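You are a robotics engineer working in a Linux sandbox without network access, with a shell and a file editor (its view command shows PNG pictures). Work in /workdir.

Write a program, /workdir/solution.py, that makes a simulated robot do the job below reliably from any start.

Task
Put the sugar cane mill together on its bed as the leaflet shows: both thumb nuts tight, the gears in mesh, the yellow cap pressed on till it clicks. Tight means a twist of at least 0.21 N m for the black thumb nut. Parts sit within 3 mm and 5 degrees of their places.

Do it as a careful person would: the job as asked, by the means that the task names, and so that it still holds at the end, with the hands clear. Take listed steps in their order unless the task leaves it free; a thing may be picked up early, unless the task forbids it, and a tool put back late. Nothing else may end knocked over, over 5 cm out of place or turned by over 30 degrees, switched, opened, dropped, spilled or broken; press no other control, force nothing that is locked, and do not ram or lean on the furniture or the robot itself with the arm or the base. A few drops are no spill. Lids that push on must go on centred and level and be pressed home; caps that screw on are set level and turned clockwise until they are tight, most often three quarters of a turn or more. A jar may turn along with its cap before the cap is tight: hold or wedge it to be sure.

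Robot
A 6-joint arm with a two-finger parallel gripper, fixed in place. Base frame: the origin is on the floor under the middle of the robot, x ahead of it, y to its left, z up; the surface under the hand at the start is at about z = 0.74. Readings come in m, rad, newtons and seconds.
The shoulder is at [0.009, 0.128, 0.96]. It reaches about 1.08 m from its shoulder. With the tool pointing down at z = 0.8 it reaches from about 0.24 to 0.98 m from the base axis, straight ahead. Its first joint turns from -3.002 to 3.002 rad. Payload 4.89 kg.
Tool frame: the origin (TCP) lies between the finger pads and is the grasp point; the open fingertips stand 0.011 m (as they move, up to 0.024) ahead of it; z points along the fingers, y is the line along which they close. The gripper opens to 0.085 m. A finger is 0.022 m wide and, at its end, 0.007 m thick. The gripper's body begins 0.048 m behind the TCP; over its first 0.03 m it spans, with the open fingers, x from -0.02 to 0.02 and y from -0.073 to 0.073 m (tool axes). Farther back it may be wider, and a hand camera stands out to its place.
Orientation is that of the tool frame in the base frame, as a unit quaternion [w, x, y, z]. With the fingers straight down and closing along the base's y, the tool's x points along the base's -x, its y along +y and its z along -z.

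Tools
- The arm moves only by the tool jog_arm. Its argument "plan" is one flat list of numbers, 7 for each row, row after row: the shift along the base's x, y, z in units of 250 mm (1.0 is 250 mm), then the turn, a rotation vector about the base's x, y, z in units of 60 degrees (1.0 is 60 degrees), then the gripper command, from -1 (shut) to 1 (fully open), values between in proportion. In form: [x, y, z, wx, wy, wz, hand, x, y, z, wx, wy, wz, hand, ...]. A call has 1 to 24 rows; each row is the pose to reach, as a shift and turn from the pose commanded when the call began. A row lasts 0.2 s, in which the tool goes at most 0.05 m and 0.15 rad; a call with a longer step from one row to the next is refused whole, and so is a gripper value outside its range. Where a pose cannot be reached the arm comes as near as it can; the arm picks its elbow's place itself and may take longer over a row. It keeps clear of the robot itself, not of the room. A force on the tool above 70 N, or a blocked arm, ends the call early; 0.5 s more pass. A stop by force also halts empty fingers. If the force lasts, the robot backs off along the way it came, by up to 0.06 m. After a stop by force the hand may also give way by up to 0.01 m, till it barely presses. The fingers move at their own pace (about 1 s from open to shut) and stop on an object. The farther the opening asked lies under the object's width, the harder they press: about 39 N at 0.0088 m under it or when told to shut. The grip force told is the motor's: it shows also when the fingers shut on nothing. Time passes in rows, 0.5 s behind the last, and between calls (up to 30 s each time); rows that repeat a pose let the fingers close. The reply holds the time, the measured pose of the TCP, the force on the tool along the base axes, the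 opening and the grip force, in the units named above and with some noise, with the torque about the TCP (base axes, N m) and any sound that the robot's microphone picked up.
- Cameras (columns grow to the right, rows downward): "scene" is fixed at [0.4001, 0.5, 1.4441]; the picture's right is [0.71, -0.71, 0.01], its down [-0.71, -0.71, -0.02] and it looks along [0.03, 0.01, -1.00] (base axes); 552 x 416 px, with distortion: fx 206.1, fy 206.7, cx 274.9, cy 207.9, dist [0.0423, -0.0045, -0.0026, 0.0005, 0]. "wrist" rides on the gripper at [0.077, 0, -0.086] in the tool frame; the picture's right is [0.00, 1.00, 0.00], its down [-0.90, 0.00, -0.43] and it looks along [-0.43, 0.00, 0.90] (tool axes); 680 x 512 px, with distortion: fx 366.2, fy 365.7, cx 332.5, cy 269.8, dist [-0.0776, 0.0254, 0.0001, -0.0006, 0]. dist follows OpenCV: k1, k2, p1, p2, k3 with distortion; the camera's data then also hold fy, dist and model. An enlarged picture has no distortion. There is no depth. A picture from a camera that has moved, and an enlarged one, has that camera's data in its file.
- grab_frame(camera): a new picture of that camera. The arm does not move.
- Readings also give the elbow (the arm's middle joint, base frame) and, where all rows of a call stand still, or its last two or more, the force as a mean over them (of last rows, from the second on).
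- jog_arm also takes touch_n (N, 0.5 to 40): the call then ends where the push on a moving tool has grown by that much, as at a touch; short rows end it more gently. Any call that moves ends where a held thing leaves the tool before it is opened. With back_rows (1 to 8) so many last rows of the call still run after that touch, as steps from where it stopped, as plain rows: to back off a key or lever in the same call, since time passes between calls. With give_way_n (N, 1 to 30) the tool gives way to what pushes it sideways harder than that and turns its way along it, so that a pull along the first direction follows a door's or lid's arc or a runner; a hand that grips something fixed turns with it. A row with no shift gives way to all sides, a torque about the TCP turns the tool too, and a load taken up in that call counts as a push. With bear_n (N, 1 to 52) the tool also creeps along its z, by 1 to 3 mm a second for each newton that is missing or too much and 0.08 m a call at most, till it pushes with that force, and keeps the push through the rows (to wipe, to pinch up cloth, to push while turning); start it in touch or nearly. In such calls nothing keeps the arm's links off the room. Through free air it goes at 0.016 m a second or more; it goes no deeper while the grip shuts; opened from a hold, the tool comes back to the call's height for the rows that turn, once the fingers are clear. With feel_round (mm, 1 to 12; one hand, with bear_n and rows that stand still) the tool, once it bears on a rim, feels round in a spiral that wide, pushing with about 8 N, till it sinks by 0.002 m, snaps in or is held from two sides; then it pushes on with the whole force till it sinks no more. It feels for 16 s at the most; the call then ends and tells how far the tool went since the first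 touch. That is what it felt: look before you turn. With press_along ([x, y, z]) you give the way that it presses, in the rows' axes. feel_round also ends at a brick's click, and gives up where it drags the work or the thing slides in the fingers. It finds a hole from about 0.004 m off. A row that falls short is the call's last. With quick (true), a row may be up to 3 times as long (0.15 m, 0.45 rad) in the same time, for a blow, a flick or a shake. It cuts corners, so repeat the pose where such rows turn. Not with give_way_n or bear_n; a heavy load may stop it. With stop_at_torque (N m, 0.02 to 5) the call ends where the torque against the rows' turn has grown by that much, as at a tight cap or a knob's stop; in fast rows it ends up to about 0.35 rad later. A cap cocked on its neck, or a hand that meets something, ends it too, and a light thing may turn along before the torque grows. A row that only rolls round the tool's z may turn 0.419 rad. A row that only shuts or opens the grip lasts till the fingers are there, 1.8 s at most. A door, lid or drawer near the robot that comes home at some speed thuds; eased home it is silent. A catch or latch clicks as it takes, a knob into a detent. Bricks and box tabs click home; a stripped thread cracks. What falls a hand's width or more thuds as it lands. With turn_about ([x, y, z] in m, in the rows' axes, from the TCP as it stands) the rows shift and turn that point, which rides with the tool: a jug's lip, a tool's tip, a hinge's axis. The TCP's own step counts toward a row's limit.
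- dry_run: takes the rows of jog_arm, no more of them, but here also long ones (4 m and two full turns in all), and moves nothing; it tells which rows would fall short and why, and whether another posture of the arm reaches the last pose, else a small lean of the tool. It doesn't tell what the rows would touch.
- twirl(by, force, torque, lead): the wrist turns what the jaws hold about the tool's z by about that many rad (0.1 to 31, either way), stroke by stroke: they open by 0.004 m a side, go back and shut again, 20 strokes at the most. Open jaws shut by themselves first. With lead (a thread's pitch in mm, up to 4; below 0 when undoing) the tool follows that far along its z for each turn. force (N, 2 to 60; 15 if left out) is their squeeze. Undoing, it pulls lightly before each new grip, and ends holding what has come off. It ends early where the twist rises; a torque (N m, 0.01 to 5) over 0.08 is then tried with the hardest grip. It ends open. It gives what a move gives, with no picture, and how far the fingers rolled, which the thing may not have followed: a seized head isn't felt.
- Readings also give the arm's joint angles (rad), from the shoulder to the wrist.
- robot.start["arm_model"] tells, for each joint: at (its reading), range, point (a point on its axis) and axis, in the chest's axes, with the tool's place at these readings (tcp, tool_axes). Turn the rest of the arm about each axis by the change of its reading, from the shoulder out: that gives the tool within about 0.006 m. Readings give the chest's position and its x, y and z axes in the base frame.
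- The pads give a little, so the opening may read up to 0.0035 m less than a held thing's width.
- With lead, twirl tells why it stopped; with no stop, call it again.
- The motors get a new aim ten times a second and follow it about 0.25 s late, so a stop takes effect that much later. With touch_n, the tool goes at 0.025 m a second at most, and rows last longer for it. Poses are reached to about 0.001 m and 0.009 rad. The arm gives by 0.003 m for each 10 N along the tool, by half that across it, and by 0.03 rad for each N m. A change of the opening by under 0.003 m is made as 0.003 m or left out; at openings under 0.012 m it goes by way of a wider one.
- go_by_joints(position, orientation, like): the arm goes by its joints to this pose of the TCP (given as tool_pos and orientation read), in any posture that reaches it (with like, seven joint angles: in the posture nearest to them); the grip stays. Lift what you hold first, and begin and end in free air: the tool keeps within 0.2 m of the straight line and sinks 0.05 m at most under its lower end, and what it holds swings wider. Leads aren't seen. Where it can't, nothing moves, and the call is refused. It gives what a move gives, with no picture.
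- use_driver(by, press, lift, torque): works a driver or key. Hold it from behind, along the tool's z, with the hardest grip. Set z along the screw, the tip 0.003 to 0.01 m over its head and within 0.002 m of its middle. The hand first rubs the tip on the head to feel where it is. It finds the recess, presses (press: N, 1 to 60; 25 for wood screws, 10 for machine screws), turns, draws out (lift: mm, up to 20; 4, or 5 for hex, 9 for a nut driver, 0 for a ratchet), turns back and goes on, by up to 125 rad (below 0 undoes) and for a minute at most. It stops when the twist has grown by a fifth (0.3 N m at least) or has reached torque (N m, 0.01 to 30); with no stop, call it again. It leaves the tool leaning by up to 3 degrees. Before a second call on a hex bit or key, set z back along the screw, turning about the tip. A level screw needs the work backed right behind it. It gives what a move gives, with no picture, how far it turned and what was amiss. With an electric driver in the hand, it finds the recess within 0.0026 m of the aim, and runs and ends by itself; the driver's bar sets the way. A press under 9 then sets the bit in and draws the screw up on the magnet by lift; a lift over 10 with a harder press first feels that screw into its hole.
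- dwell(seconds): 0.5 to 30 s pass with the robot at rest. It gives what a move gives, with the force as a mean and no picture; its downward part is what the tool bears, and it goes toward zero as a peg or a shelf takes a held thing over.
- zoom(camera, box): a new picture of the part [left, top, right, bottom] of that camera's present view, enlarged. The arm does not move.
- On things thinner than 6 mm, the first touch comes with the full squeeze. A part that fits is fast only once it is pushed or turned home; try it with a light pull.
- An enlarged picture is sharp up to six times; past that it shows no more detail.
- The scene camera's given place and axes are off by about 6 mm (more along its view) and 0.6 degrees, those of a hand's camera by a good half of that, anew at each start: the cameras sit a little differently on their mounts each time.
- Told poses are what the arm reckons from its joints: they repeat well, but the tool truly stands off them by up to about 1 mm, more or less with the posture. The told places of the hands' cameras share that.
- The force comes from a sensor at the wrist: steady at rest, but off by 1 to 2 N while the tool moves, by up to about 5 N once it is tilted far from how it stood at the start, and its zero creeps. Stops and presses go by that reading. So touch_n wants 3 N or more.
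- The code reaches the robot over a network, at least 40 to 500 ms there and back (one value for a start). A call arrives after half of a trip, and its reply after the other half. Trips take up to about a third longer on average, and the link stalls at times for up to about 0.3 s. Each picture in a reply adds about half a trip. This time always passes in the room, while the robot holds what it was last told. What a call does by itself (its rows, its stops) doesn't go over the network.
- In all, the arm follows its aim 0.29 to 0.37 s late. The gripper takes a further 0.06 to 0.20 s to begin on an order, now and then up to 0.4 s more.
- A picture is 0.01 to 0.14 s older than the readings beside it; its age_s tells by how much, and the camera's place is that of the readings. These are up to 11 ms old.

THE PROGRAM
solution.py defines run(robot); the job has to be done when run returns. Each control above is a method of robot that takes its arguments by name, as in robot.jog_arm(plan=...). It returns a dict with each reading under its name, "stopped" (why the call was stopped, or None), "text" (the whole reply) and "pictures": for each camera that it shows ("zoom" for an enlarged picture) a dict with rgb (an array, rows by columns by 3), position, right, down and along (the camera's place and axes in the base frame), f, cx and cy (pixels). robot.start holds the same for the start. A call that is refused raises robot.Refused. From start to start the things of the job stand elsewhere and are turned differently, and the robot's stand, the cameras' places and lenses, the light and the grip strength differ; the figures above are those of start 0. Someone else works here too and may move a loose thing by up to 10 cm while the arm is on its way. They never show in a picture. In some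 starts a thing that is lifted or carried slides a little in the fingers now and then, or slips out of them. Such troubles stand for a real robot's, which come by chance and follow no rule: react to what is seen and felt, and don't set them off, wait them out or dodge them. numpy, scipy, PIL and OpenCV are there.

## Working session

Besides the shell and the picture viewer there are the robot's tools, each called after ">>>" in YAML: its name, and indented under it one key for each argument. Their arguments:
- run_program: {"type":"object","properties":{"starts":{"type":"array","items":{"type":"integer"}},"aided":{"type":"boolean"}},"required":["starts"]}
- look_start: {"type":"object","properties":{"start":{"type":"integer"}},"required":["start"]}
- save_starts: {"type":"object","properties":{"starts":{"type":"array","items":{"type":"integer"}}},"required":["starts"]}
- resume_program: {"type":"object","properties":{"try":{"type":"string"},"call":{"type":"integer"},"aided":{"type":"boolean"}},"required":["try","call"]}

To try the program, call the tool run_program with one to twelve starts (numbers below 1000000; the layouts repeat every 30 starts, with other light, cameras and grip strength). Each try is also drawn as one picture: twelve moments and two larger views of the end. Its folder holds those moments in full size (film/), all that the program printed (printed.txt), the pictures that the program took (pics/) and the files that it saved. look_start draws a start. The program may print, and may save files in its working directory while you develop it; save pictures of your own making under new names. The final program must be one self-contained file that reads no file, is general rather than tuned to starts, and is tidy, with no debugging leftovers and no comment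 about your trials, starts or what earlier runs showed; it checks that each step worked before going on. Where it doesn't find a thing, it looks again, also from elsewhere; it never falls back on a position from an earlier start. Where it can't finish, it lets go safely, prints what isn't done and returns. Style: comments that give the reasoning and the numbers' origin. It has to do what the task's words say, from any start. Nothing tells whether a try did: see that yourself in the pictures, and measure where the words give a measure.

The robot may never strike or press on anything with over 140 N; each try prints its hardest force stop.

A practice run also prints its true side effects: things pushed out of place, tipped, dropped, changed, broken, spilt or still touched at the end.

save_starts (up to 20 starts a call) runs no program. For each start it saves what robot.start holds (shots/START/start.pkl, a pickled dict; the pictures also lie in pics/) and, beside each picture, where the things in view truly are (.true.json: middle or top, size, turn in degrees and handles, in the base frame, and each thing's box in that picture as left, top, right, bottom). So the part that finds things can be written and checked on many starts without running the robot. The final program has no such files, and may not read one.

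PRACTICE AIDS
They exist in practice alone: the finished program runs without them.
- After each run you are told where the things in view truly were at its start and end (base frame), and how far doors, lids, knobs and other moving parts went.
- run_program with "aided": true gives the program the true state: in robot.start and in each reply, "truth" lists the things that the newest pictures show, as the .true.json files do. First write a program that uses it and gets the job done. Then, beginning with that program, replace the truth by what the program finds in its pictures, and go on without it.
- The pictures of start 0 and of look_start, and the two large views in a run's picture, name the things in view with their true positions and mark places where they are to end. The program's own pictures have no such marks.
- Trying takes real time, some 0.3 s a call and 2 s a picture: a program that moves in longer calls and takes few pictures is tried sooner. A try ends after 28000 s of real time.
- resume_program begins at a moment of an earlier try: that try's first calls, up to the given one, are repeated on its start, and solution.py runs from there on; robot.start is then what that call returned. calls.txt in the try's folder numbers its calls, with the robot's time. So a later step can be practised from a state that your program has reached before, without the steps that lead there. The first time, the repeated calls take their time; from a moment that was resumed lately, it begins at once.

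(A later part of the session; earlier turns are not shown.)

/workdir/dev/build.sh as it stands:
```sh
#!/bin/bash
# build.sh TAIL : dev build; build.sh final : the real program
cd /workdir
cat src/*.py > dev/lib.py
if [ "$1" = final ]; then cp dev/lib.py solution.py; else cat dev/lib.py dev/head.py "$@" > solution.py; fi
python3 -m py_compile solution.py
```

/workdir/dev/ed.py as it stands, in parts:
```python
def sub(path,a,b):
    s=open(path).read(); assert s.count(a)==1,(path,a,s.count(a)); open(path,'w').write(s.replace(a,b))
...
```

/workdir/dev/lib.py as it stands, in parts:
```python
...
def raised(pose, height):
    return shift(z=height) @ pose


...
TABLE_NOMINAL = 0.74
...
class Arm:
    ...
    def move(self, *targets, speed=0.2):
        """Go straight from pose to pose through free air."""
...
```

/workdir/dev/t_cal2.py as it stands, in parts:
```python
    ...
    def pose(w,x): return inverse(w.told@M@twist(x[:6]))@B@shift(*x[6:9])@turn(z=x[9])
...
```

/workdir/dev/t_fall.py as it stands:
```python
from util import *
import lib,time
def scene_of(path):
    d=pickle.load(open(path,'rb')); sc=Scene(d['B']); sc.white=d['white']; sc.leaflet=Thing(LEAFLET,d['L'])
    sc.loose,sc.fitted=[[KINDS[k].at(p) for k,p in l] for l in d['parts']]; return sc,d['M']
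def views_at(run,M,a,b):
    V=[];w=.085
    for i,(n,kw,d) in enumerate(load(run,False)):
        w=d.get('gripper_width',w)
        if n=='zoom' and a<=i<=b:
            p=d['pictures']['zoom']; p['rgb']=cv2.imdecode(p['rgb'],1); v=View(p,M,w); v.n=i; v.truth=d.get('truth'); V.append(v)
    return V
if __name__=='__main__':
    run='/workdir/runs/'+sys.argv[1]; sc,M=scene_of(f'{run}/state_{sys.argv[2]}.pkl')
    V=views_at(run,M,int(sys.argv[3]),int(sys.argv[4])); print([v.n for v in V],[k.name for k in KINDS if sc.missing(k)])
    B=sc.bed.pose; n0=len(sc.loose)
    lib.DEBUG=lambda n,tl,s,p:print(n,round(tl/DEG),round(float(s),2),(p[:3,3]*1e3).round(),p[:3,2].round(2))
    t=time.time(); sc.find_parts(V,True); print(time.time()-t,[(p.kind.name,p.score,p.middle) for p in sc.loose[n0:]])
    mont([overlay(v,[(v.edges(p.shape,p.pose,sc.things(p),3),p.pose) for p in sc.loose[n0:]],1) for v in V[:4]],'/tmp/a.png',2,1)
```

```bash
cd /workdir && cat src/90_job*; cat dev/head.py dev/tail_trace.py dev/tail_slip.py dev/mkslip.sh
```

```text
# ---------------------------------------------------------------------------- the job

MOST_GOES = 10                            # at one step, counting those that only move a part out or aside
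THREAD_PITCH = 1.25 * MM                  # of the studs, which are M8
NUT_TORQUE = 0.3                          # N m: well over the 0.21 asked, far under what strips M8
FREE_ABOVE = {NUT: 7.5 * MM, CAP: 1 * MM}               # where a part meets its thread or its catch
# Every edge that a part can catch on is 9 mm or more above its seat. Nearer than this it is past
# them all and its own weight takes it home, while a picture tells its height to 4 mm only.
PAST_CATCHES = 5.5 * MM
SWAY = {GEAR: 12 * DEG, CRANK: 8 * DEG, PLATE: 1 * DEG}     # turns that find a square, a tooth gap or the studs


class Hold:
    """A part in the fingers; `pose` is its pose in the tool's axes."""

    def __init__(self, arm, plan):
        self.arm, self.part, self.grasp = arm, plan.part, plan.grasp
        # The pads centre the part and square it up; the rest of the hand's small miss remains.
        miss = six_of(inverse(arm.pose) @ self.part.pose @ self.grasp.tool)
        self.pose = twist(miss * (1, 0, 1, 0, 1, 0)) @ inverse(self.grasp.tool)

    @property
    def thing(self):
        return self.part.kind.at(self.arm.pose @ self.pose)

    def height(self, goal):
        return self.thing.pose[2, 3] - goal[2, 3]

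    def follow_slide(self):
        """Look at the part and allow for how it has slid or tilted between the pads; whether it was seen."""
        arm, shape, pose = self.arm, self.part.shape, self.thing.pose
        pads, axes = arm.pose @ shift(z=self.grasp.tip - 8 * MM), arm.pose[:3, :3].T
        views = [arm.picture(carry(pose, shape.middle), 0.03 + 3 * shape.size)]
        spread = [1 * MM, 0.3 * MM, 1 * MM, 0.005, 0.02, 0.04 if self.part.kind is GEAR else 0.003]
        # Depth and tilt show poorly, so the simpler explanations get a head start: no change, then a plain slide.
        options = [(search(views, shape, [pose], offsets_within(0.7 * MM, 0.35 * MM) @ axes)[0] + 0.08, pose)]
        for tilt, credit in ((0, 0.02), (16 * DEG, 0)):
            poses = [pads @ turn(y=angle) @ inverse(pads) @ pose for angle in spaced(-tilt, tilt, 2 * DEG)]
            slid = search(views, shape, poses, offsets_within(0.01, 0.5 * MM)[:, (0, 2, 1)] @ axes, blur=2.5)[1]
            slid = fit(views, shape, slid, spread, pads, widths=(3, 2, 1))
            options.append((search(views, shape, [slid])[0] + credit, slid))
        score, pose = max(options, key=first)
        DEBUG("in hand " + str([round(float(s), 2) for s, _ in options]), 0, score, inverse(arm.pose) @ pose @ inverse(self.pose))
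        if score > LIKELY:
            self.pose = inverse(arm.pose) @ pose
        return score > LIKELY


class Job:
    """Carries out the leaflet's steps in their order, going at each again until it is seen to be done."""

    def __init__(self, robot):
        self.robot, self.arm = robot, Arm(robot)
        self.lookout = Lookout(self.arm)
        self.places, self.hold = [], None
        self.lost_at = None         # where a part left the fingers
        self.missed_at = None       # where the look from just above last failed to show a part

    @property
    def scene(self):
        return self.lookout.scene

    def persist(self, name, go):
        """Repeat `go` until it reports success, looking from another side after each setback."""
        for _ in range(MOST_GOES):
            try:
                self.clear_hand()
                if go():
                    self.lookout.bearing = 0.0
                    return
            except (Setback, self.robot.Refused) as setback:
                print(f"{name}: {setback}")
                self.lookout.bearing = next(self.lookout.bearings)
        raise GiveUp(f"{name}: no success in {MOST_GOES} goes")

    def set_up(self):
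        self.lookout.set_up()
        self.places = [Place(self.scene.bed.pose, *step) for step in STEPS]
        return True

    def assemble(self):
        self.persist("finding the mill", self.set_up)
        try:
            self.persist("clearing round the bed", self.clear_ground)
        except GiveUp as reason:
            print(f"{reason}; going on all the same")
        for place in self.places:
            self.persist(place.kind.name, lambda: self.go_at(place))

    # -- one step

    def go_at(self, place):
        """One go at a step, or at moving a part so that the next go can take it; whether the step is done."""
        kind, part = place.kind, None
        # A part that slipped out close to its place may have dropped onto it.
        place.tried |= self.lost_at is not None and np.linalg.norm((self.lost_at - place.pose[:3, 3])[:2]) < 0.03
        if place.tried and self.scene.missing(kind):
            middle = carry(place.pose, kind.shape.middle)
            part = self.lookout.on_place(place, self.lookout.look(
                middle, 0.28, 0.07 + 2.4 * kind.shape.size, self.lookout.bearing, part=kind.at(place.pose)))
            if self.approve(place, part):
                return True
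        if part:
            plan = self.in_place(place, fitting_grasps(kind), part.pose[2, 3] - place.pose[2, 3])
            self.grip(plan)
            self.hold = Hold(self.arm, plan)
        else:
            if place.tried and kind in (GEAR, CRANK):
                self.square_up(place)
            plan = self.plan_for(place)
            if plan is None:
                return False
            self.take(plan)
            self.bring(place, plan.goal)
        if not self.lower(place, plan.goal):
            self.bring(place, plan.goal)
            if not self.lower(place, plan.goal):
                raise Setback("it would not go down to its seat")
        if kind is NUT:
            place.fastened = self.tighten(plan.goal)
        if kind is CAP:
            place.fastened = self.press_home()
        self.let_go(6 * MM, 0.03)
        self.arm.set_opening(FULL_OPENING)
        view = self.arm.picture(carry(place.pose, kind.shape.middle), 0.05 + 2.4 * kind.shape.size)
        if not self.approve(place, self.lookout.on_place(place, view)):
            raise Setback("it was not seen to be home" if place.fastened else "it is not fast")
        return True

    def approve(self, place, part):
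        """Count a step as done if its part is fastened and was seen down on its seat."""
        place.done = bool(part and place.fastened and apart(part.pose, place.pose) < PAST_CATCHES)
        if place.done:
            self.scene.fitted.append(place.kind.at(frame(part.pose[:3, :3], place.pose[:3, 3])))
            self.lost_at = None
        return place.done

    def plan_for(self, place):
        """The plan to fit a part that has just been looked at; None if something had to be moved first."""
        scene, kind = self.scene, place.kind
        lost_at, self.lost_at = self.lost_at, None
        if lost_at is not None or place.tried and scene.missing(kind):
            self.lookout.take_stock(place.pose[:3, 3] if lost_at is None else lost_at)
        elif not any(part.kind is kind for part in scene.loose):
            self.lookout.take_stock()
        parts = sorted((part for part in scene.loose if part.kind is kind), key=lambda part: apart(part.pose, place.pose))
        if not parts:
            raise Setback("none was found")
        part = next((part for part in parts if len(parts) > 1 and Planner(self.arm, scene, part).fitting(place)), parts[0])
        if not self.lookout.inspect(part):
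            raise Setback("it is no longer where it was")
        for least in (TIGHT, 0.2 * MM):
            plan = Planner(self.arm, scene, part, least).fitting(place)
            if plan or self.make_way(part, least):
                return plan
        raise Setback("there is no room to take it")

    def make_way(self, part, least):
        """Stand a part up at a bare spot or, failing that, move a neighbour away; whether either could be done."""
        gaps = {other: part.distance(other.skin).min() for other in self.scene.loose if other is not part}
        for other in [part] + sorted((other for other in gaps if other.kind.holds and gaps[other] < 0.05), key=gaps.get):
            plan = Planner(self.arm, self.scene, other, least).staging()
            if plan:
                self.take(plan)
                if plan.grasp.lifts:
                    self.put_down(plan.goal)
                else:
                    self.scene.loose.append(self.let_go(7 * MM))
                return True
        return False

    def clear_ground(self):
        """While the bed is bare, move a part that the growing mill would hem in; whether there was none left."""
        scene = self.scene
        for part in scene.loose:
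            if part.kind.holds and scene.bed.distance(part.skin).min() < 0.06:
                step = max(k for k, place in enumerate(self.places) if place.kind is part.kind)
                later = Scene(scene.bed.pose)
                later.leaflet, later.fitted = scene.leaflet, [place.kind.at(place.pose) for place in self.places[:step]]
                if Planner(self.arm, later, part).fitting(self.places[step]) is None:
                    return self.lookout.inspect(part) and not self.make_way(part, TIGHT)
        return True

    def in_place(self, place, grasps, height=0.0):
        """Hover over a place, ready to pinch what stands `height` above its seat; the plan for that."""
        for grasp in grasps:
            goal = place.turned_for(self.lookout.room(), grasp)
            if goal is not None:
                plan = Plan(place.kind.at(raised(goal, height)), grasp)
                plan.goal = goal
                self.arm.set_opening(plan.opening)
                self.lookout.travel(raised(goal, max(place.mouth, height + grasp.back) + 5 * MM) @ grasp.tool)
                return plan
        raise Setback("there is no room for the hand at its place")

    def square_up(self, place):
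        """Pinch the square shaft that a gear or the crank goes on, which turns it the right way."""
        plan = self.in_place(place, [Grasp(place.kind, (0, 0, 3), 8.4, hand_down(k * np.pi / 2)) for k in range(4)])
        self.grip(plan)
        self.arm.set_opening(plan.opening)
        self.arm.move(raised(self.arm.pose, place.mouth + 0.02), speed=0.1)

    # -- taking and letting go

    def take(self, plan):
        """Look at a loose part once more from just above it, grip it, and slide it free if need be."""
        arm, part, grasp = self.arm, plan.part, plan.grasp
        arm.set_opening(plan.opening)
        self.lookout.travel(part.pose @ grasp.tool @ shift(z=-grasp.back))
        seen = self.scene.confirm(part, [arm.picture(part.middle, 0.05 + 2.4 * part.shape.size)])
        # If a better view has found it at the same place since it was missed, this view is just a poor one.
        if not seen and (self.missed_at is None or apart(self.missed_at, part.pose) > 3 * MM):
            self.missed_at = part.pose
            raise Setback(f"the {part.kind.name} is no longer where it was")
        self.missed_at = None
        arm.move(part.pose @ grasp.tool @ shift(z=5 * MM - grasp.back), speed=0.05)
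        self.grip(plan)
        self.scene.loose.remove(part)
        self.hold = Hold(arm, plan)
        # A part under the bed rubs on it with some 10 N.
        if plan.slide.any() and arm.feel(plan.slide + 0.5 * MM * UP, 3 * MM, 22):
            self.scene.failed.append(arm.pose)
            self.scene.loose.append(self.let_go(7 * MM))
            raise Setback(f"the {part.kind.name} would not slide free")

    def grip(self, plan):
        """Feel the way in from the hover and close; without the part's width between the pads, back out."""
        arm, width = self.arm, plan.grasp.width
        hover, tool = arm.pose, plan.part.pose @ plan.grasp.tool
        if arm.feel(tool[:3, 3] - hover[:3, 3], 3 * MM, 5) and apart(arm.pose, tool) > 2.5 * MM:
            trouble = "the fingers met something on their way in"
        else:
            # From 8.8 mm under a thing's width on, the fingers give their full squeeze.
            arm.set_opening(width - 0.01)
            if self.grips(width):
                return
            trouble = f"the fingers closed to {arm.opening / MM:.0f} mm instead of {width / MM:.0f}"
            arm.set_opening(plan.opening)
        self.scene.failed.append(tool)
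        arm.move(hover, speed=0.05)
        raise Setback(trouble)

    def grips(self, width):
        """Whether something of this width is held; the pads give by up to 3.5 mm."""
        return -3.5 * MM < self.arm.opening - width < 1.3 * MM and self.arm.squeeze > 5

    def let_go(self, wider, further=0.0):
        """Open a little and draw back along the fingers; the part as it was left."""
        part, grasp, self.hold = self.hold.thing, self.hold.grasp, None
        self.arm.set_opening(grasp.width + wider)
        self.arm.move(self.arm.pose @ shift(z=-grasp.back - further), speed=0.08)
        return part

    def carry_over(self, goal, height):
        """Bring the held part to just over `height` above a pose, allowing for how it has slid on the way."""
        arm, hold = self.arm, self.hold
        self.lookout.travel(raised(goal, height + 0.015) @ inverse(hold.pose), hold)
        if not self.grips(hold.grasp.width):
            raise Setback(f"the {hold.part.kind.name} left the fingers")
        # A part that is not seen may hang lower than is thought, so the rest of its way is left to touch.
        if hold.follow_slide():
            arm.move(raised(goal, height + 6 * MM) @ inverse(hold.pose), speed=0.05)
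            # A second, short move takes up most of what the joints fell short by.
            arm.move(shift(*(raised(goal, height + 4 * MM) - hold.thing.pose)[:3, 3]) @ arm.pose)

    def put_down(self, goal):
        self.carry_over(goal, 0.0)
        self.arm.feel(-UP * (self.hold.height(goal) + 8 * MM))
        self.scene.loose.append(self.let_go(0.012))

    def clear_hand(self):
        """Put down at a bare spot what a setback has left in the fingers, or note where it was lost."""
        hold = self.hold
        if hold is None:
            return
        # A part that will not come up is caught on its place, and is safe there.
        if not self.grips(hold.grasp.width) or self.arm.feel(UP * 0.01, 2 * MM, 10):
            self.lost_at = self.let_go(7 * MM, 0.02).middle
            return
        planner = Planner(self.arm, self.scene, hold.thing)
        goal = planner.parking(hold.grasp, inverse(hold.pose))
        if goal is None:
            raise Setback(f"there is nowhere to put the {hold.part.kind.name} down")
        self.put_down(goal)

    # -- fitting

    def bring(self, place, goal):
        self.carry_over(goal, place.mouth)
        place.tried = True
        if place.room_at(self.lookout.room(), goal @ inverse(self.hold.pose), self.hold.grasp) < 0:
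            raise Setback("it has slid too far in the fingers")

    def lower(self, place, goal):
        """Feel the held part down, working it in wherever it catches; whether it got to its seat."""
        arm, hold, rest = self.arm, self.hold, FREE_ABOVE.get(place.kind, 0.0)

        def sinks(*forces):
            for force in forces:
                arm.feel(-UP * (hold.height(goal) - rest + 2.5 * MM), 1.5 * MM, force)
                if hold.height(goal) < rest + 2 * MM:
                    break
            return hold.height(goal) < rest + PAST_CATCHES

        if sinks(3, 6):
            return True
        for reach in (2, 2, 4):
            if place.kind in SWAY:
                yaws = SWAY[place.kind] * np.sin(np.linspace(0, 2 * np.pi, MOST_ROWS + 1))
                arm.follow([about(hold.thing.pose[:3, 3], yaw * UP) @ arm.pose for yaw in yaws], bear_n=4)
                if sinks(4):
                    return True
            arm.jog(np.zeros((5, 6)), bear_n=8, feel_round=reach)
            if not self.grips(hold.grasp.width):
                raise Setback("it left the fingers")
            if sinks(4, 6):
                return True
        return False

    def tighten(self, goal):
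        """Run the nut down; whether the twist rose to the torque. The hand follows it to 2 mm under its seat at most."""
        for _ in range(5):
            turns = (self.hold.height(goal) + 2 * MM) / THREAD_PITCH
            if turns < 0.2:
                break
            reply = self.robot.twirl(by=min(31, 2 * np.pi * turns), lead=THREAD_PITCH / MM, torque=NUT_TORQUE)
            if "rose to the torque" in self.arm.read(reply)["text"]:
                return True
        return False

    def press_home(self):
        """Press the cap on, harder each time, until it is heard to click; whether it was."""
        self.arm.heard = ""
        for force in (12, 18, 26):
            self.arm.feel(-UP * (2 + force / 3) * MM, 0.5 * MM, force)
            if "snap" in self.arm.heard or "click" in self.arm.heard:
                return True
        return False

    def leave(self):
        """Empty the hand, if need be onto whatever is under it, and take it well above the mill."""
        for empty in (self.clear_hand, self.set_down_here):
            try:
                empty()
                self.arm.move(raised(self.arm.pose, 0.08))
                return
            except (Setback, self.robot.Refused) as setback:
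                print(f"leaving: {setback}")

    def set_down_here(self):
        if self.hold:
            self.arm.feel(-UP * (self.hold.thing.skin[:, 2].min() - self.scene.level + 5 * MM), 3 * MM)
            self.let_go(7 * MM)


def run(robot):
    job = Job(robot)
    try:
        job.assemble()
    except GiveUp as reason:
        print(f"Giving up. {reason}")
    job.leave()
    undone = [kind.name for kind, *_ in STEPS[sum(place.done for place in job.places):]]
    print("Not fitted: " + ", ".join(undone) if undone else "The mill is together: nuts tight, cap clicked on.")
# ---- dev harness ----
import pickle as _pk, time as _time, os as _os, traceback as _tb
class Rec:
    def __init__(s,robot):
        s._r=robot; s.start=robot.start; s.Refused=robot.Refused; s.n=0; s.time=robot.start['time']; s.f=open('rec.pkl','wb'); s.dump('start',{},robot.start)
    def dump(s,name,kw,d):
        d=dict(d); 
        if d.get('pictures'): d['pictures']={k:{**v,'rgb':cv2.imencode('.jpg',np.asarray(v['rgb']),[1,98,cv2.IMWRITE_JPEG_SAMPLING_FACTOR,0x111111])[1]} for k,v in d['pictures'].items()}
        _pk.dump((name,kw,d),s.f); s.f.flush()
    def __getattr__(s,name):
        fn=getattr(s._r,name)
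        def call(**kw):
            d=fn(**kw); s.n+=1; s.time=d.get('time',s.time); s.dump(name,kw,d); s.last=d
            if d.get('heard') or d.get('stopped') and 'force on the tool changed' not in d['stopped']: _log('      **',name,d.get('heard'),d.get('stopped'))
            return d
        return call
np.set_printoptions(precision=2,suppress=True,linewidth=200,legacy='1.25')
RESUME=None
_T={}
def _log(*a):
    r=_T['robot']; print(f"[{r.n:4d} {r.time:6.0f}]",*a,file=_T['f'],flush=True)
def _six(T): return six_of(T)/np.r_[[MM]*3,[DEG]*3]
def DEBUG(name,tilt,score,pose):
    if name.split()[0] in ('confirm','square','on_place','in'): _log('     ',name,round(float(score),2),_six(pose).round(1))
def _bedxy(p): return (carry(inverse(_T['job'].scene.bed.pose),p)*1e3).round(0)
def _d(a):
    if isinstance(a,Plan):
        T=a.part.pose@a.grasp.tool
        return f'<{a.part.kind.name} at {_bedxy(a.part.middle)} worth {a.worth:.1f} lean {lean(T[:3,2])/DEG:.0f} w {a.grasp.width*1e3:.0f} open {a.opening*1e3:.0f} slide {np.linalg.norm(a.slide)*1e3:.0f} lifts {a.grasp.lifts} goal_up {a.goal is not None and upright(a.goal)}>'
    if isinstance(a,Thing): return f'<{a.kind.name} {_bedxy(a.middle)} tilt {np.arccos(np.clip(a.pose[2,2],-1,1))/DEG:.0f}>'
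    if isinstance(a,Place): return a.kind.name
    if isinstance(a,np.ndarray): return str(_bedxy(a if a.ndim==1 else a[:3,3]))
    return str(a)[:30]
def _trace(cls,name,after=None,before=True):
    fn=getattr(cls,name)
    def w(self,*a,**k):
        if before: _log(name,*map(_d,a),k or '')
        try: r=fn(self,*a,**k)
        except Setback as e: _log('  !!',name,e); raise
        if after: _log('  ',name,'->',after(self,r,*a))
        return r
    setattr(cls,name,w)
def _save(job):
    sc=job.scene
    if sc is None or not job.places or job.hold: return
    _pk.dump(dict(M=job.arm.mount_error,bias=job.arm.bias,B=sc.bed.pose,white=sc.white,L=sc.leaflet and sc.leaflet.pose,parts=[[(KINDS.index(p.kind),p.pose) for p in l] for l in (sc.loose,sc.fitted)],
        places=[(p.tried,p.done,p.fastened) for p in job.places],lost=job.lost_at),open(f'state_{job.robot.n}.pkl','wb'))
def _load(job,path):
    d=_pk.load(open(path,'rb')); job.arm.mount_error,job.arm.bias=d['M'],d['bias']; sc=job.lookout.scene=Scene(d['B']); sc.white=d['white']; sc.leaflet=Thing(LEAFLET,d['L'])
    sc.loose,sc.fitted=[[KINDS[k].at(p) for k,p in l] for l in d['parts']]; job.places=[Place(d['B'],*s) for s in STEPS]; job.lost_at=d['lost']
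    for p,s in zip(job.places,d['places']): p.tried,p.done,p.fastened=s
_init=Job.__init__
def _i(self,robot): _init(self,robot); _T['job']=self
Job.__init__=_i
_ch=Job.clear_hand
def _c(self): _save(self); _ch(self)
Job.clear_hand=_c
for _n in ('go_at','take','put_down','square_up','make_way','in_place'): _trace(Job,_n)
_trace(Job,'grip',lambda s,r,*a:(round(s.arm.opening*1e3,1),s.arm.squeeze,(_six(inverse(a[0].part.pose@a[0].grasp.tool)@s.arm.pose)).round(1)),False)
_trace(Job,'lower',lambda s,r,p,g:(r,_six(inverse(g)@s.hold.thing.pose).round(1)),False)
_trace(Job,'carry_over',lambda s,r,g,h:_six(inverse(raised(g,h))@s.hold.thing.pose).round(1),False)
_trace(Job,'tighten',lambda s,r,g:(r,round(s.hold.height(g)*1e3,1)),False)
_trace(Job,'press_home',lambda s,r:(r,s.arm.heard,s.arm.force),False)
_trace(Lookout,'take_stock',lambda s,r,*a:[k.name for k in KINDS if s.scene.missing(k)])
_trace(Lookout,'survey'); _trace(Lookout,'inspect')
_trace(Lookout,'check',lambda s,r,p,*a:(r,_d(p)),False)
_trace(Lookout,'set_up',lambda s,r:(_six(s.arm.mount_error),_six(s.scene.bed.pose)),False)
_feel=Arm.feel
def _f(self,way,step=1*MM,force=3.0):
    p=self.pose; r=_feel(self,way,step,force)
    if r: _log('      touch after',round(apart(p,self.pose)*1e3,1),'of',round(np.linalg.norm(way)*1e3,1),'at',force,'N')
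    return r
Arm.feel=_f
_print=print
def print(*a,**k):
    if k or not _T or str(a[0]).split()[0] in ('Giving','Not','The','time','Traceback','FAILED','RECOVERED'): _print(*a,**k)
    else: _log('  PRINT',*a)
_run=run
def run(robot):
    robot=Rec(robot); _T.update(robot=robot,f=open('trace.txt','w'))
    if RESUME:
        Job.set_up=lambda self:_load(self,RESUME) or True
        _go=Job.go_at; Job.go_at=lambda self,place:place.done or _go(self,place)
    try: _run(robot)
    except Exception: print(_tb.format_exc())
    print('time',robot.time,'calls',robot.n)
# ---- whole job with parts let go on the way ----
NAMES={'brass bush':BUSH,'juice strainer':STRAINER,'pale side roller':SIDE,'dark king roller':KING,'spacer pillar':PILLAR,'green top plate':PLATE,'black thumb nut':NUT,'red gear':GEAR,'mill crank':CRANK,'yellow crank cap':CAP,'roller rack':RACK}
CHANCES=_CHANCES_
def _truth(job,part):
    T=[t for t in job.robot.last.get('truth') or [] if NAMES.get(t['name']) is part.kind]
    if not T: return 'no truth'
    t=min(T,key=lambda t:np.linalg.norm(t['centre']-part.middle))
    return f"truth off {((part.middle-t['centre'])*1e3).round(1)} tilt {t['tilt']}"
_chk=Lookout.check
def _chk2(self,part,fallen=False):
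    r=_chk(self,part,fallen)
    if fallen or not upright(part.pose): _log('        ',_truth(_T['job'],part))
    return r
Lookout.check=_chk2
_S=dict(rng=None,dropped=set())
_travel=Lookout.travel
def _tr(self,end,hold=None):
    job=_T['job']; step=sum(p.done for p in job.places); arm=self.arm
    if hold is None or step in _S['dropped'] or job.robot.time>_LIMIT_: return _travel(self,end,hold)
    rng=_S['rng']=_S['rng'] or np.random.RandomState(int(job.scene.bed.pose[0,3]*1e4)+_SEED_); _S['dropped'].add(step)
    if rng.rand()>CHANCES.get(hold.part.kind,0): return _travel(self,end,hold)
    def follow(poses,**o):
        del arm.follow
        k=rng.randint(min(3,len(poses)-2),len(poses)-1); a=max(k-4,0); arm.follow(poses[:a+1]); rows=(poses[a+1:k+2]+[poses[min(k+1,len(poses)-1)]]*2)
        b=rng.uniform(0,6.28); tip=rng.uniform(0,20)*DEG*np.array([np.cos(b),np.sin(b),0]); room=self.room()
        tipped=[about(carry(p@hold.pose,hold.part.shape.middle),tip*min(1,(i+1)/6))@p for i,p in enumerate(rows)]
        wide=hand_shape(round(min(.085,hold.grasp.width+.014),3))
        if all(room.gap(wide,p)==ROOMY and room.gap(hold.part.shape,p@hold.pose)>.003 and room.above_table(hold.part.shape,p@hold.pose)>.003 and room.reaches(p) for p in tipped) and all(apart(p,q)<.048 and np.linalg.norm(turn_between(p,q))<.145 for p,q in zip([poses[a]]+tipped,tipped)): rows=tipped
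        steps=np.array([np.r_[p[:3,3]-poses[a][:3,3],turn_between(poses[a],p)] for p in rows])/np.repeat([0.25,60*DEG],3)
        g=np.full(len(rows),arm.grip); arm.grip=float(min(1,2*(hold.grasp.width+.014)/FULL_OPENING-1)); g[max(0,len(rows)-6):]=arm.grip
        arm.read(arm.robot.jog_arm(plan=np.c_[steps,g].ravel().tolist())); arm.weigh()
        _log('=== DROP',hold.part.kind.name,_bedxy(hold.thing.middle),'tipped' if rows is tipped else ''); pass
        return 'let go on purpose'
    arm.follow=follow
    try: return _travel(self,end,hold)
    finally: arm.__dict__.pop('follow',None)
Lookout.travel=_tr
_persist=Job.persist
def _pe(self,name,go):
    try: _persist(self,name,go)
    except GiveUp as e:
        place=next((p for p in self.places if not p.done),None)
        if place is None or place.kind.name!=name or place.kind not in (STRAINER,NUT,CAP,GEAR) or place.mouth>.04: raise
        print('FAILED',e); _log('=== FAILED',name); place.done=True
        for p in [p for p in self.scene.loose if p.kind is place.kind and not upright(p.pose)][:1]: p.kind=RACK
        place.kind.count-=1
Job.persist=_pe
MOST_GOES=8
#!/bin/bash
# mkslip.sh LIMIT SEED CHANCES
cd /workdir; sed "s/_LIMIT_/$1/; s/_SEED_/$2/; s/_CHANCES_/$3/" dev/tail_slip.py > /tmp/tail_slip.py; dev/build.sh dev/tail_trace.py /tmp/tail_slip.py
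```

```bash
cd /workdir && cat dev/t_find.py; cat dev/t_fall3.py; ls runs; cat dev/ed.py
```

```text
from util import *
import lib,time
NAMES={'brass bush':BUSH,'juice strainer':STRAINER,'pale side roller':SIDE,'dark king roller':KING,'spacer pillar':PILLAR,'green top plate':PLATE,'black thumb nut':NUT,'red gear':GEAR,'mill crank':CRANK,'yellow crank cap':CAP,'roller rack':RACK}
if __name__=='__main__':
  for s in map(int,sys.argv[1:]):
    S,B,V=survey_of(s); t=time.time(); log=[]
    lib.DEBUG=lambda n,tl,sc,p:log.append((n,round(tl/DEG),round(float(sc),2),(inverse(B)@p)[:2,3]*1e3))
    sc=Scene(B); sc.find_backdrop(S); t1=time.time(); sc.find_parts(S)
    print('== start',s,round(t1-t,1),round(time.time()-t1,1),'missing',[k.name for k in KINDS if sc.missing(k)],'doubt',[f'{p.kind.name} {p.score:.2f}' for p in sc.doubtful], sc.leaflet is not None)
    T={(t['name'],tuple(np.round(t['centre'],2))):t for v in V for t in (v.truth or [])}.values()
    for p in sc.loose:
        c=[t for t in T if NAMES.get(t['name']) is p.kind]
        t=min(c,key=lambda t:np.linalg.norm(t['centre']-p.middle)) if c else None
        if (t and np.linalg.norm(p.middle-t['centre'])>.004) or p.score<.5 or p.pose[2,2]<.9: print(f'  {p.kind.name:12s} {p.score:.2f} tilt {np.arccos(p.pose[2,2])/DEG:.0f} yaw {heading(p.pose[:3,0])/DEG:.0f}',*([(p.middle-t['centre'])*1e3,t['tilt'],t['yaw']] if t else []))
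    pickle.dump((B,sc.leaflet.pose,[(KINDS.index(p.kind),p.pose) for p in sc.loose]),open(f'/workdir/dev/scene_{s}.pkl','wb'))
    mont([overlay(v,[(v.edges(p.shape,p.pose,sc.things(p),3),p.pose) for p in sc.things()],1.3) for v in S[:2]+S[5:7]],f'/tmp/m{s}.png',2,1)
"""finder on the near views after each loss, and study on the recorded close views"""
from t_fall import *
from t_find import NAMES
import re
def truths(V,kind): return list({tuple(np.round(t['centre'],2)):t for v in V for t in v.truth or [] if NAMES.get(t['name']) is kind}.values())
def cmp(p,V):
    T=truths(V,p.kind); tl=np.arccos(np.clip(p.pose[2,2],-1,1))/DEG
    if not T: return f'{p.kind.name} tilt {tl:.0f} at {(p.middle*1e3).round()} (no truth)'
    t=min(T,key=lambda t:np.linalg.norm(t['centre']-p.middle)); off=(p.middle-t['centre'])*1e3
    return f"{p.kind.name} tilt {tl:.0f}/{t['tilt']} off {off.round(1)}"+(' <<<<' if np.linalg.norm(off)>3 or abs(tl-t['tilt'])>8 else '')
def events(run):
    states=sorted(int(re.findall(r'state_(\d+)',f)[0]) for f in glob.glob(run+'/state_*'))
    E=[]; took=(-1,)
    for l in open(run+'/trace.txt'):
        m=re.match(r'\[ *(\d+) +\d+\] (.*)',l)
        if not m: continue
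        n=int(m[1]); st=max([s for s in states if s<=n],default=None)
        k=re.match(r"take <([a-z ]+) at \[(.*?)\]",m[2])
        if k: took=(n,k[1],np.array(k[2].split(),float)*MM)
        if m[2].startswith('take_stock ['): E.append(('near',n,st,None,took))
        if 'confirm study' in m[2]: E.append(['study',n,max(s for s in states if s<n) if st else None,None,took])
        k=re.search(r"check -> \((\w+), '<([a-z ]+) \[(.*?)\]",m[2])
        if k and E and E[-1][0]=='study' and E[-1][3] is None: E[-1][3]=(k[2],np.array(k[3].split(),float)*MM)
    return E
if __name__=='__main__':
  mode=sys.argv[1]
  for arg in sys.argv[2:]:
    name,*only=arg.split(':'); run='/workdir/runs/'+name; last=None
    for e in events(run):
        if e[2] is None or only and str(e[1]) not in only: continue
        sc,M=scene_of(f'{run}/state_{e[2]}.pkl'); t=time.time(); log=[]
        if e[4][0]>=e[2]: sc.loose.remove(min((p for p in sc.loose if p.kind.name==e[4][1]),key=lambda p:np.linalg.norm(p.middle-carry(sc.bed.pose,e[4][2]))))
        lib.DEBUG=lambda n,tl,s,p:log.append((n,round(tl/DEG),round(float(s),2),p))
        if e[0]=='near' and 'n' in mode:
            V=views_at(run,M,e[1],e[1]+16)[:3]
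            if len(V)<3: continue
            n0=len(sc.loose); sc.find_parts(V,True)
            print(name,e[1],'near',round(time.time()-t),[(cmp(p,V),round(float(p.score),2)) for p in sc.loose[n0:]],'missing',[k.name for k in KINDS if sc.missing(k)],flush=True)
        elif e[0]=='study' and 's' in mode:
            kind=[k for k in KINDS if k.name==e[3][0]][0]; mid=carry(sc.bed.pose,e[3][1])
            if not only and last is not None and np.linalg.norm(last-mid)<.004: continue
            last=mid; V=views_at(run,M,e[1]-14,e[1])[-3:]
            same=[p for p in sc.loose if p.kind is kind and np.linalg.norm(p.middle-mid)<.04]
            if same and not sc.missing(kind): sc.loose.remove(same[0])
            part=kind.at(shift(*mid[:2]+.004)@kind.resting((0,0,0),sc.level)); sc.loose.append(part)
            r=sc.study(part,V); print(name,e[1],'study',round(time.time()-t),r,cmp(part,V),log[-1][0][14:],flush=True)
        else: continue
        if 'v' in mode:
            for n,tl,s,p in log: print('     ',n[:12],tl,s,(p[:3,3]*1e3).round(),round(np.arccos(np.clip(p[2,2],-1,1))/DEG))
002_start0
003_start11
004_start0
005_start13
006_start13
007_start0
007_start12
007_start16
007_start19
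007_start4
007_start7
008_start2
009_start2
010_start2
011_start4
012_start1
012_start10
012_start11
012_start13
012_start14
012_start15
012_start17
012_start3
012_start5
012_start6
012_start8
012_start9
013_start0
013_start10
013_start16
013_start4
014_start10
015_start0
015_start10
015_start17
015_start4
016_start13
016_start2
016_start3
016_start8
017_start13
017_start2
018_start31
018_start35
018_start36
018_start39
019_start37
019_start38
019_start41
019_start42
def sub(path,a,b):
    s=open(path).read(); assert s.count(a)==1,(path,a,s.count(a)); open(path,'w').write(s.replace(a,b))
def cut(path,a,b,new):
    s=open(path).read(); i=s.index(a); j=s.index(b,i) if b else len(s); open(path,'w').write(s[:i]+new+s[j:])
```

```bash
cd /workdir && cp -r src dev/src_bak6 && cd dev && python3 - <<'E'
from ed import *
sub('/workdir/src/90_job.py',"""                self.arm.move(raised(self.arm.pose, 0.08))
                return
""","""                if self.arm.pose[2, 3] < TABLE_NOMINAL + 0.28:
                    self.arm.move(raised(self.arm.pose, 0.08))
                return
""")
E
cd /workdir && dev/mkslip.sh 2600 7 "{PLATE:1.0,CRANK:1.0,CAP:0.7,GEAR:0.25,NUT:0.3}" && cd dev && (OMP_NUM_THREADS=1 nohup python3 -u t_find.py 0 1 3 4 5 6 7 8 9 10 11 12 13 14 15 16 17 19 > /tmp/find.log 2>&1 &) ; sleep 1; cp lib.py /tmp/lib_now.py; (OMP_NUM_THREADS=1 nohup python3 -u t_fall3.py ns 019_start37 019_start41 019_start42 019_start38 016_start2 016_start3 016_start8 016_start13 > /tmp/fall.log 2>&1 &); sleep 5; cat /tmp/find.log /tmp/fall.log
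```

```text
Traceback (most recent call last):
  File "/workdir/dev/t_fall3.py", line 29, in <module>
    for e in events(run):
             ~~~~~~^^^^^
  File "/workdir/dev/t_fall3.py", line 21, in events
    if 'confirm study' in m[2]: E.append(['study',n,max(s for s in states if s<n) if st else None,None,took])
                                                    ~~~^^^^^^^^^^^^^^^^^^^^^^^^^^
ValueError: max() iterable argument is empty
```

```bash
cd /workdir/dev && sed -i "s/max(s for s in states if s<n) if st else None/max([s for s in states if s<n],default=None)/" t_fall3.py && (OMP_NUM_THREADS=1 nohup python3 -u t_fall3.py ns 019_start37 019_start41 019_start42 019_start38 016_start2 016_start3 016_start8 016_start13 > /tmp/fall.log 2>&1 &); sleep 20; cat /tmp/find.log /tmp/fall.log
```

```text
(no output)
```

>>> run_program:
  starts: [5,9,14,46]
  aided: true

```text
start 5: the program ran to its end; ended at 1982 s after 632 calls; force stops 0; side effects: none; picture: runs/020_start5/film.png
truly, at the start (base frame, m): brass bush middle [0.702, 0.192, 0.75], turned -145.0 degrees; pale side roller middle [0.731, 0.388, 0.794], turned 15.0 degrees; red gear middle [0.946, -0.284, 0.751], turned -98.0 degrees; brass bush middle [0.682, -0.009, 0.75], turned -117.0 degrees; dark king roller middle [0.977, 0.382, 0.763], turned -93.0 degrees; red gear middle [0.697, -0.239, 0.751], turned 141.0 degrees; brass bush middle [0.928, 0.081, 0.75], turned -172.0 degrees; pale side roller middle [0.953, -0.092, 0.794], turned 155.0 degrees; red gear middle [0.71, -0.484, 0.751], turned -163.0 degrees; juice strainer middle [0.617, 0.103, 0.75], turned -89.0 degrees; spacer pillar middle [0.788, 0.193, 0.775], turned 9.0 degrees; spacer pillar middle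 [0.916, 0.004, 0.775], turned 76.0 degrees; green top plate middle [1.003, -0.415, 0.745], turned -8.0 degrees; mill crank middle [0.629, 0.284, 0.769], turned -82.0 degrees; black thumb nut middle [0.663, -0.118, 0.747], turned -56.0 degrees; black thumb nut middle [0.631, -0.355, 0.747], turned 178.0 degrees
truly, at the end (base frame, m): pale side roller middle [0.819, 0.0, 0.82], turned -75.0 degrees; red gear middle [0.82, -0.1, 0.865], turned -75.0 degrees; dark king roller middle [0.82, -0.05, 0.832], turned 0.0 degrees; red gear middle [0.82, -0.05, 0.865], turned 180.0 degrees; pale side roller middle [0.82, -0.1, 0.82], turned 105.0 degrees; red gear middle [0.82, 0.0, 0.865], turned -165.0 degrees; juice strainer middle [0.767, -0.05, 0.772], turned -104.0 degrees; spacer pillar middle [0.82, -0.155, 0.809], turned -36.0 degrees; spacer pillar middle [0.82, 0.054, 0.809], turned 106.0 degrees; green top plate middle [0.819, -0.05, 0.849], turned 90.0 degrees; mill crank middle [0.82, -0.103, 0.905], turned -90.0 degrees; black thumb nut middle [0.82, 0.055, 0.861], turned -85.0 degrees; black thumb nut middle [0.82, -0.155, 0.861], turned 174.0 degrees; yellow crank cap middle [0.82, -0.05, 0.897], turned -77.0 degrees; mill leaflet middle [1.122, -0.088, 0.873], turned -92.0 degrees; roller rack middle [0.857, 0.267, 0.749], turned -89.0 degrees
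The mill is together: nuts tight, cap clicked on.
time 1981.7 calls 632

start 9: the program ran to its end; ended at 2010 s after 626 calls; force stops 0; side effects: none; picture: runs/020_start9/film.png
truly, at the start (base frame, m): brass bush middle [0.395, 0.942, 0.75], turned -146.0 degrees; pale side roller middle [0.521, 0.803, 0.763], turned 133.0 degrees; red gear middle [0.711, 0.617, 0.751], turned -35.0 degrees; brass bush middle [0.212, 0.672, 0.75], turned 130.0 degrees; dark king roller middle [0.234, 0.984, 0.806], turned 18.0 degrees; red gear middle [0.826, 0.32, 0.751], turned -49.0 degrees; brass bush middle [0.417, 0.529, 0.75], turned -112.0 degrees; pale side roller middle [0.254, 0.709, 0.794], turned 49.0 degrees; red gear middle [0.726, 0.255, 0.751], turned 30.0 degrees; juice strainer middle [0.405, 0.642, 0.75], turned 26.0 degrees; spacer pillar middle [0.199, 0.855, 0.775], turned 67.0 degrees; spacer pillar middle [0.293, 0.492, 0.775], turned 48.0 degrees; green top plate middle [0.946, 0.374, 0.745], turned -31.0 degrees; mill crank middle [0.508, 0.423, 0.769], turned 101.0 degrees; black thumb nut middle [0.795, 0.507, 0.747], turned 29.0 degrees; black thumb nut middle [0.59, 0.357, 0.747], turned 138.0 degrees
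truly, at the end (base frame, m): pale side roller middle [0.614, 0.545, 0.82], turned -30.0 degrees; red gear middle [0.58, 0.58, 0.865], turned 45.0 degrees; dark king roller middle [0.58, 0.581, 0.832], turned -45.0 degrees; red gear middle [0.615, 0.545, 0.865], turned -30.0 degrees; pale side roller middle [0.544, 0.616, 0.82], turned -30.0 degrees; red gear middle [0.544, 0.616, 0.865], turned 60.0 degrees; juice strainer middle [0.542, 0.543, 0.772], turned -19.0 degrees; spacer pillar middle [0.654, 0.505, 0.809], turned 4.0 degrees; spacer pillar middle [0.505, 0.654, 0.809], turned 62.0 degrees; green top plate middle [0.58, 0.58, 0.849], turned -45.0 degrees; mill crank middle [0.618, 0.542, 0.905], turned -45.0 degrees; black thumb nut middle [0.506, 0.654, 0.861], turned 23.0 degrees; black thumb nut middle [0.654, 0.506, 0.861], turned 123.0 degrees; yellow crank cap middle [0.58, 0.581, 0.897], turned 173.0 degrees; mill leaflet middle [0.806, 0.735, 0.873], turned -44.0 degrees; roller rack middle [0.374, 0.82, 0.749], turned -48.0 degrees
The mill is together: nuts tight, cap clicked on.
time 2010.1 calls 626

start 14: the program ran to its end; ended at 2768 s after 742 calls; force stops 0; side effects: none; picture: runs/020_start14/film.png
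truly, at the start (base frame, m): brass bush middle [0.21, 0.575, 0.75], turned 0.0 degrees; pale side roller middle [0.131, 0.889, 0.794], turned -155.0 degrees; red gear middle [0.679, 0.362, 0.751], turned 174.0 degrees; brass bush middle [0.301, 0.54, 0.75], turned 2.0 degrees; dark king roller middle [0.344, 0.499, 0.763], turned 131.0 degrees; red gear middle [0.609, 0.229, 0.751], turned -169.0 degrees; brass bush middle [0.309, 0.685, 0.75], turned -131.0 degrees; pale side roller middle [0.572, 0.684, 0.794], turned 4.0 degrees; red gear middle [0.782, 0.215, 0.751], turned 78.0 degrees; juice strainer middle [0.494, 0.771, 0.75], turned 59.0 degrees; spacer pillar middle [0.34, 0.609, 0.775], turned 37.0 degrees; spacer pillar middle [0.205, 0.811, 0.775], turned -173.0 degrees; green top plate middle [0.891, 0.334, 0.745], turned -44.0 degrees; mill crank middle [0.521, 0.411, 0.769], turned 122.0 degrees; black thumb nut middle [0.782, 0.448, 0.747], turned 126.0 degrees; black thumb nut middle [0.745, 0.497, 0.747], turned -172.0 degrees
truly, at the end (base frame, m): pale side roller middle [0.58, 0.509, 0.82], turned 60.0 degrees; red gear middle [0.545, 0.545, 0.865], turned -135.0 degrees; dark king roller middle [0.545, 0.544, 0.832], turned 45.0 degrees; red gear middle [0.509, 0.58, 0.865], turned -121.0 degrees; pale side roller middle [0.509, 0.58, 0.82], turned -120.0 degrees; red gear middle [0.581, 0.509, 0.865], turned 62.0 degrees; juice strainer middle [0.508, 0.508, 0.772], turned 43.0 degrees; spacer pillar middle [0.47, 0.619, 0.809], turned 52.0 degrees; spacer pillar middle [0.619, 0.47, 0.809], turned 127.0 degrees; green top plate middle [0.544, 0.545, 0.849], turned 135.0 degrees; mill crank middle [0.583, 0.507, 0.905], turned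 -45.0 degrees; black thumb nut middle [0.619, 0.47, 0.861], turned 98.0 degrees; black thumb nut middle [0.47, 0.619, 0.861], turned -168.0 degrees; yellow crank cap middle [0.545, 0.544, 0.897], turned -33.0 degrees; mill leaflet middle [0.744, 0.754, 0.873], turned -45.0 degrees; roller rack middle [0.339, 0.792, 0.749], turned -45.0 degrees
The mill is together: nuts tight, cap clicked on.
time 2767.4 calls 742

start 46: the program ran to its end; ended at 2094 s after 647 calls; force stops 0; side effects: none; picture: runs/020_start46/film.png
truly, at the start (base frame, m): brass bush middle [0.508, -0.415, 0.75], turned 164.0 degrees; pale side roller middle [0.66, -0.342, 0.794], turned 21.0 degrees; red gear middle [0.076, -0.757, 0.751], turned 14.0 degrees; brass bush middle [0.635, -0.209, 0.75], turned 34.0 degrees; dark king roller middle [0.819, -0.532, 0.763], turned 56.0 degrees; red gear middle [0.158, -0.877, 0.751], turned 69.0 degrees; brass bush middle [0.909, -0.326, 0.75], turned 39.0 degrees; pale side roller middle [0.757, -0.578, 0.773], turned -137.0 degrees; red gear middle [0.323, -0.841, 0.751], turned 12.0 degrees; juice strainer middle [0.418, -0.522, 0.75], turned -123.0 degrees; spacer pillar middle [0.5, -0.327, 0.775], turned -64.0 degrees; spacer pillar middle [0.56, -0.448, 0.775], turned 105.0 degrees; green top plate middle [0.515, -0.729, 0.745], turned -112.0 degrees; mill crank middle [0.378, -0.422, 0.769], turned 18.0 degrees; black thumb nut middle [0.14, -0.681, 0.747], turned 176.0 degrees; black thumb nut middle [0.222, -0.793, 0.747], turned -106.0 degrees
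truly, at the end (base frame, m): pale side roller middle [0.508, -0.58, 0.82], turned -30.0 degrees; red gear middle [0.438, -0.65, 0.865], turned 60.0 degrees; dark king roller middle [0.474, -0.616, 0.832], turned 45.0 degrees; red gear middle [0.509, -0.58, 0.865], turned 60.0 degrees; pale side roller middle [0.438, -0.651, 0.82], turned -30.0 degrees; red gear middle [0.474, -0.615, 0.865], turned 45.0 degrees; juice strainer middle [0.437, -0.579, 0.772], turned -107.0 degrees; spacer pillar middle [0.4, -0.689, 0.809], turned -110.0 degrees; spacer pillar middle [0.548, -0.541, 0.809], turned 135.0 degrees; green top plate middle [0.473, -0.616, 0.849], turned -135.0 degrees; mill crank middle [0.436, -0.653, 0.905], turned -135.0 degrees; black thumb nut middle [0.4, -0.689, 0.861], turned 159.0 degrees; black thumb nut middle [0.548, -0.541, 0.861], turned -92.0 degrees; yellow crank cap middle [0.474, -0.616, 0.897], turned 53.0 degrees; mill leaflet middle [0.73, -0.791, 0.873], turned -133.0 degrees; roller rack middle [0.739, -0.424, 0.749], turned -128.0 degrees
The mill is together: nuts tight, cap clicked on.
time 2093.8 calls 647
```

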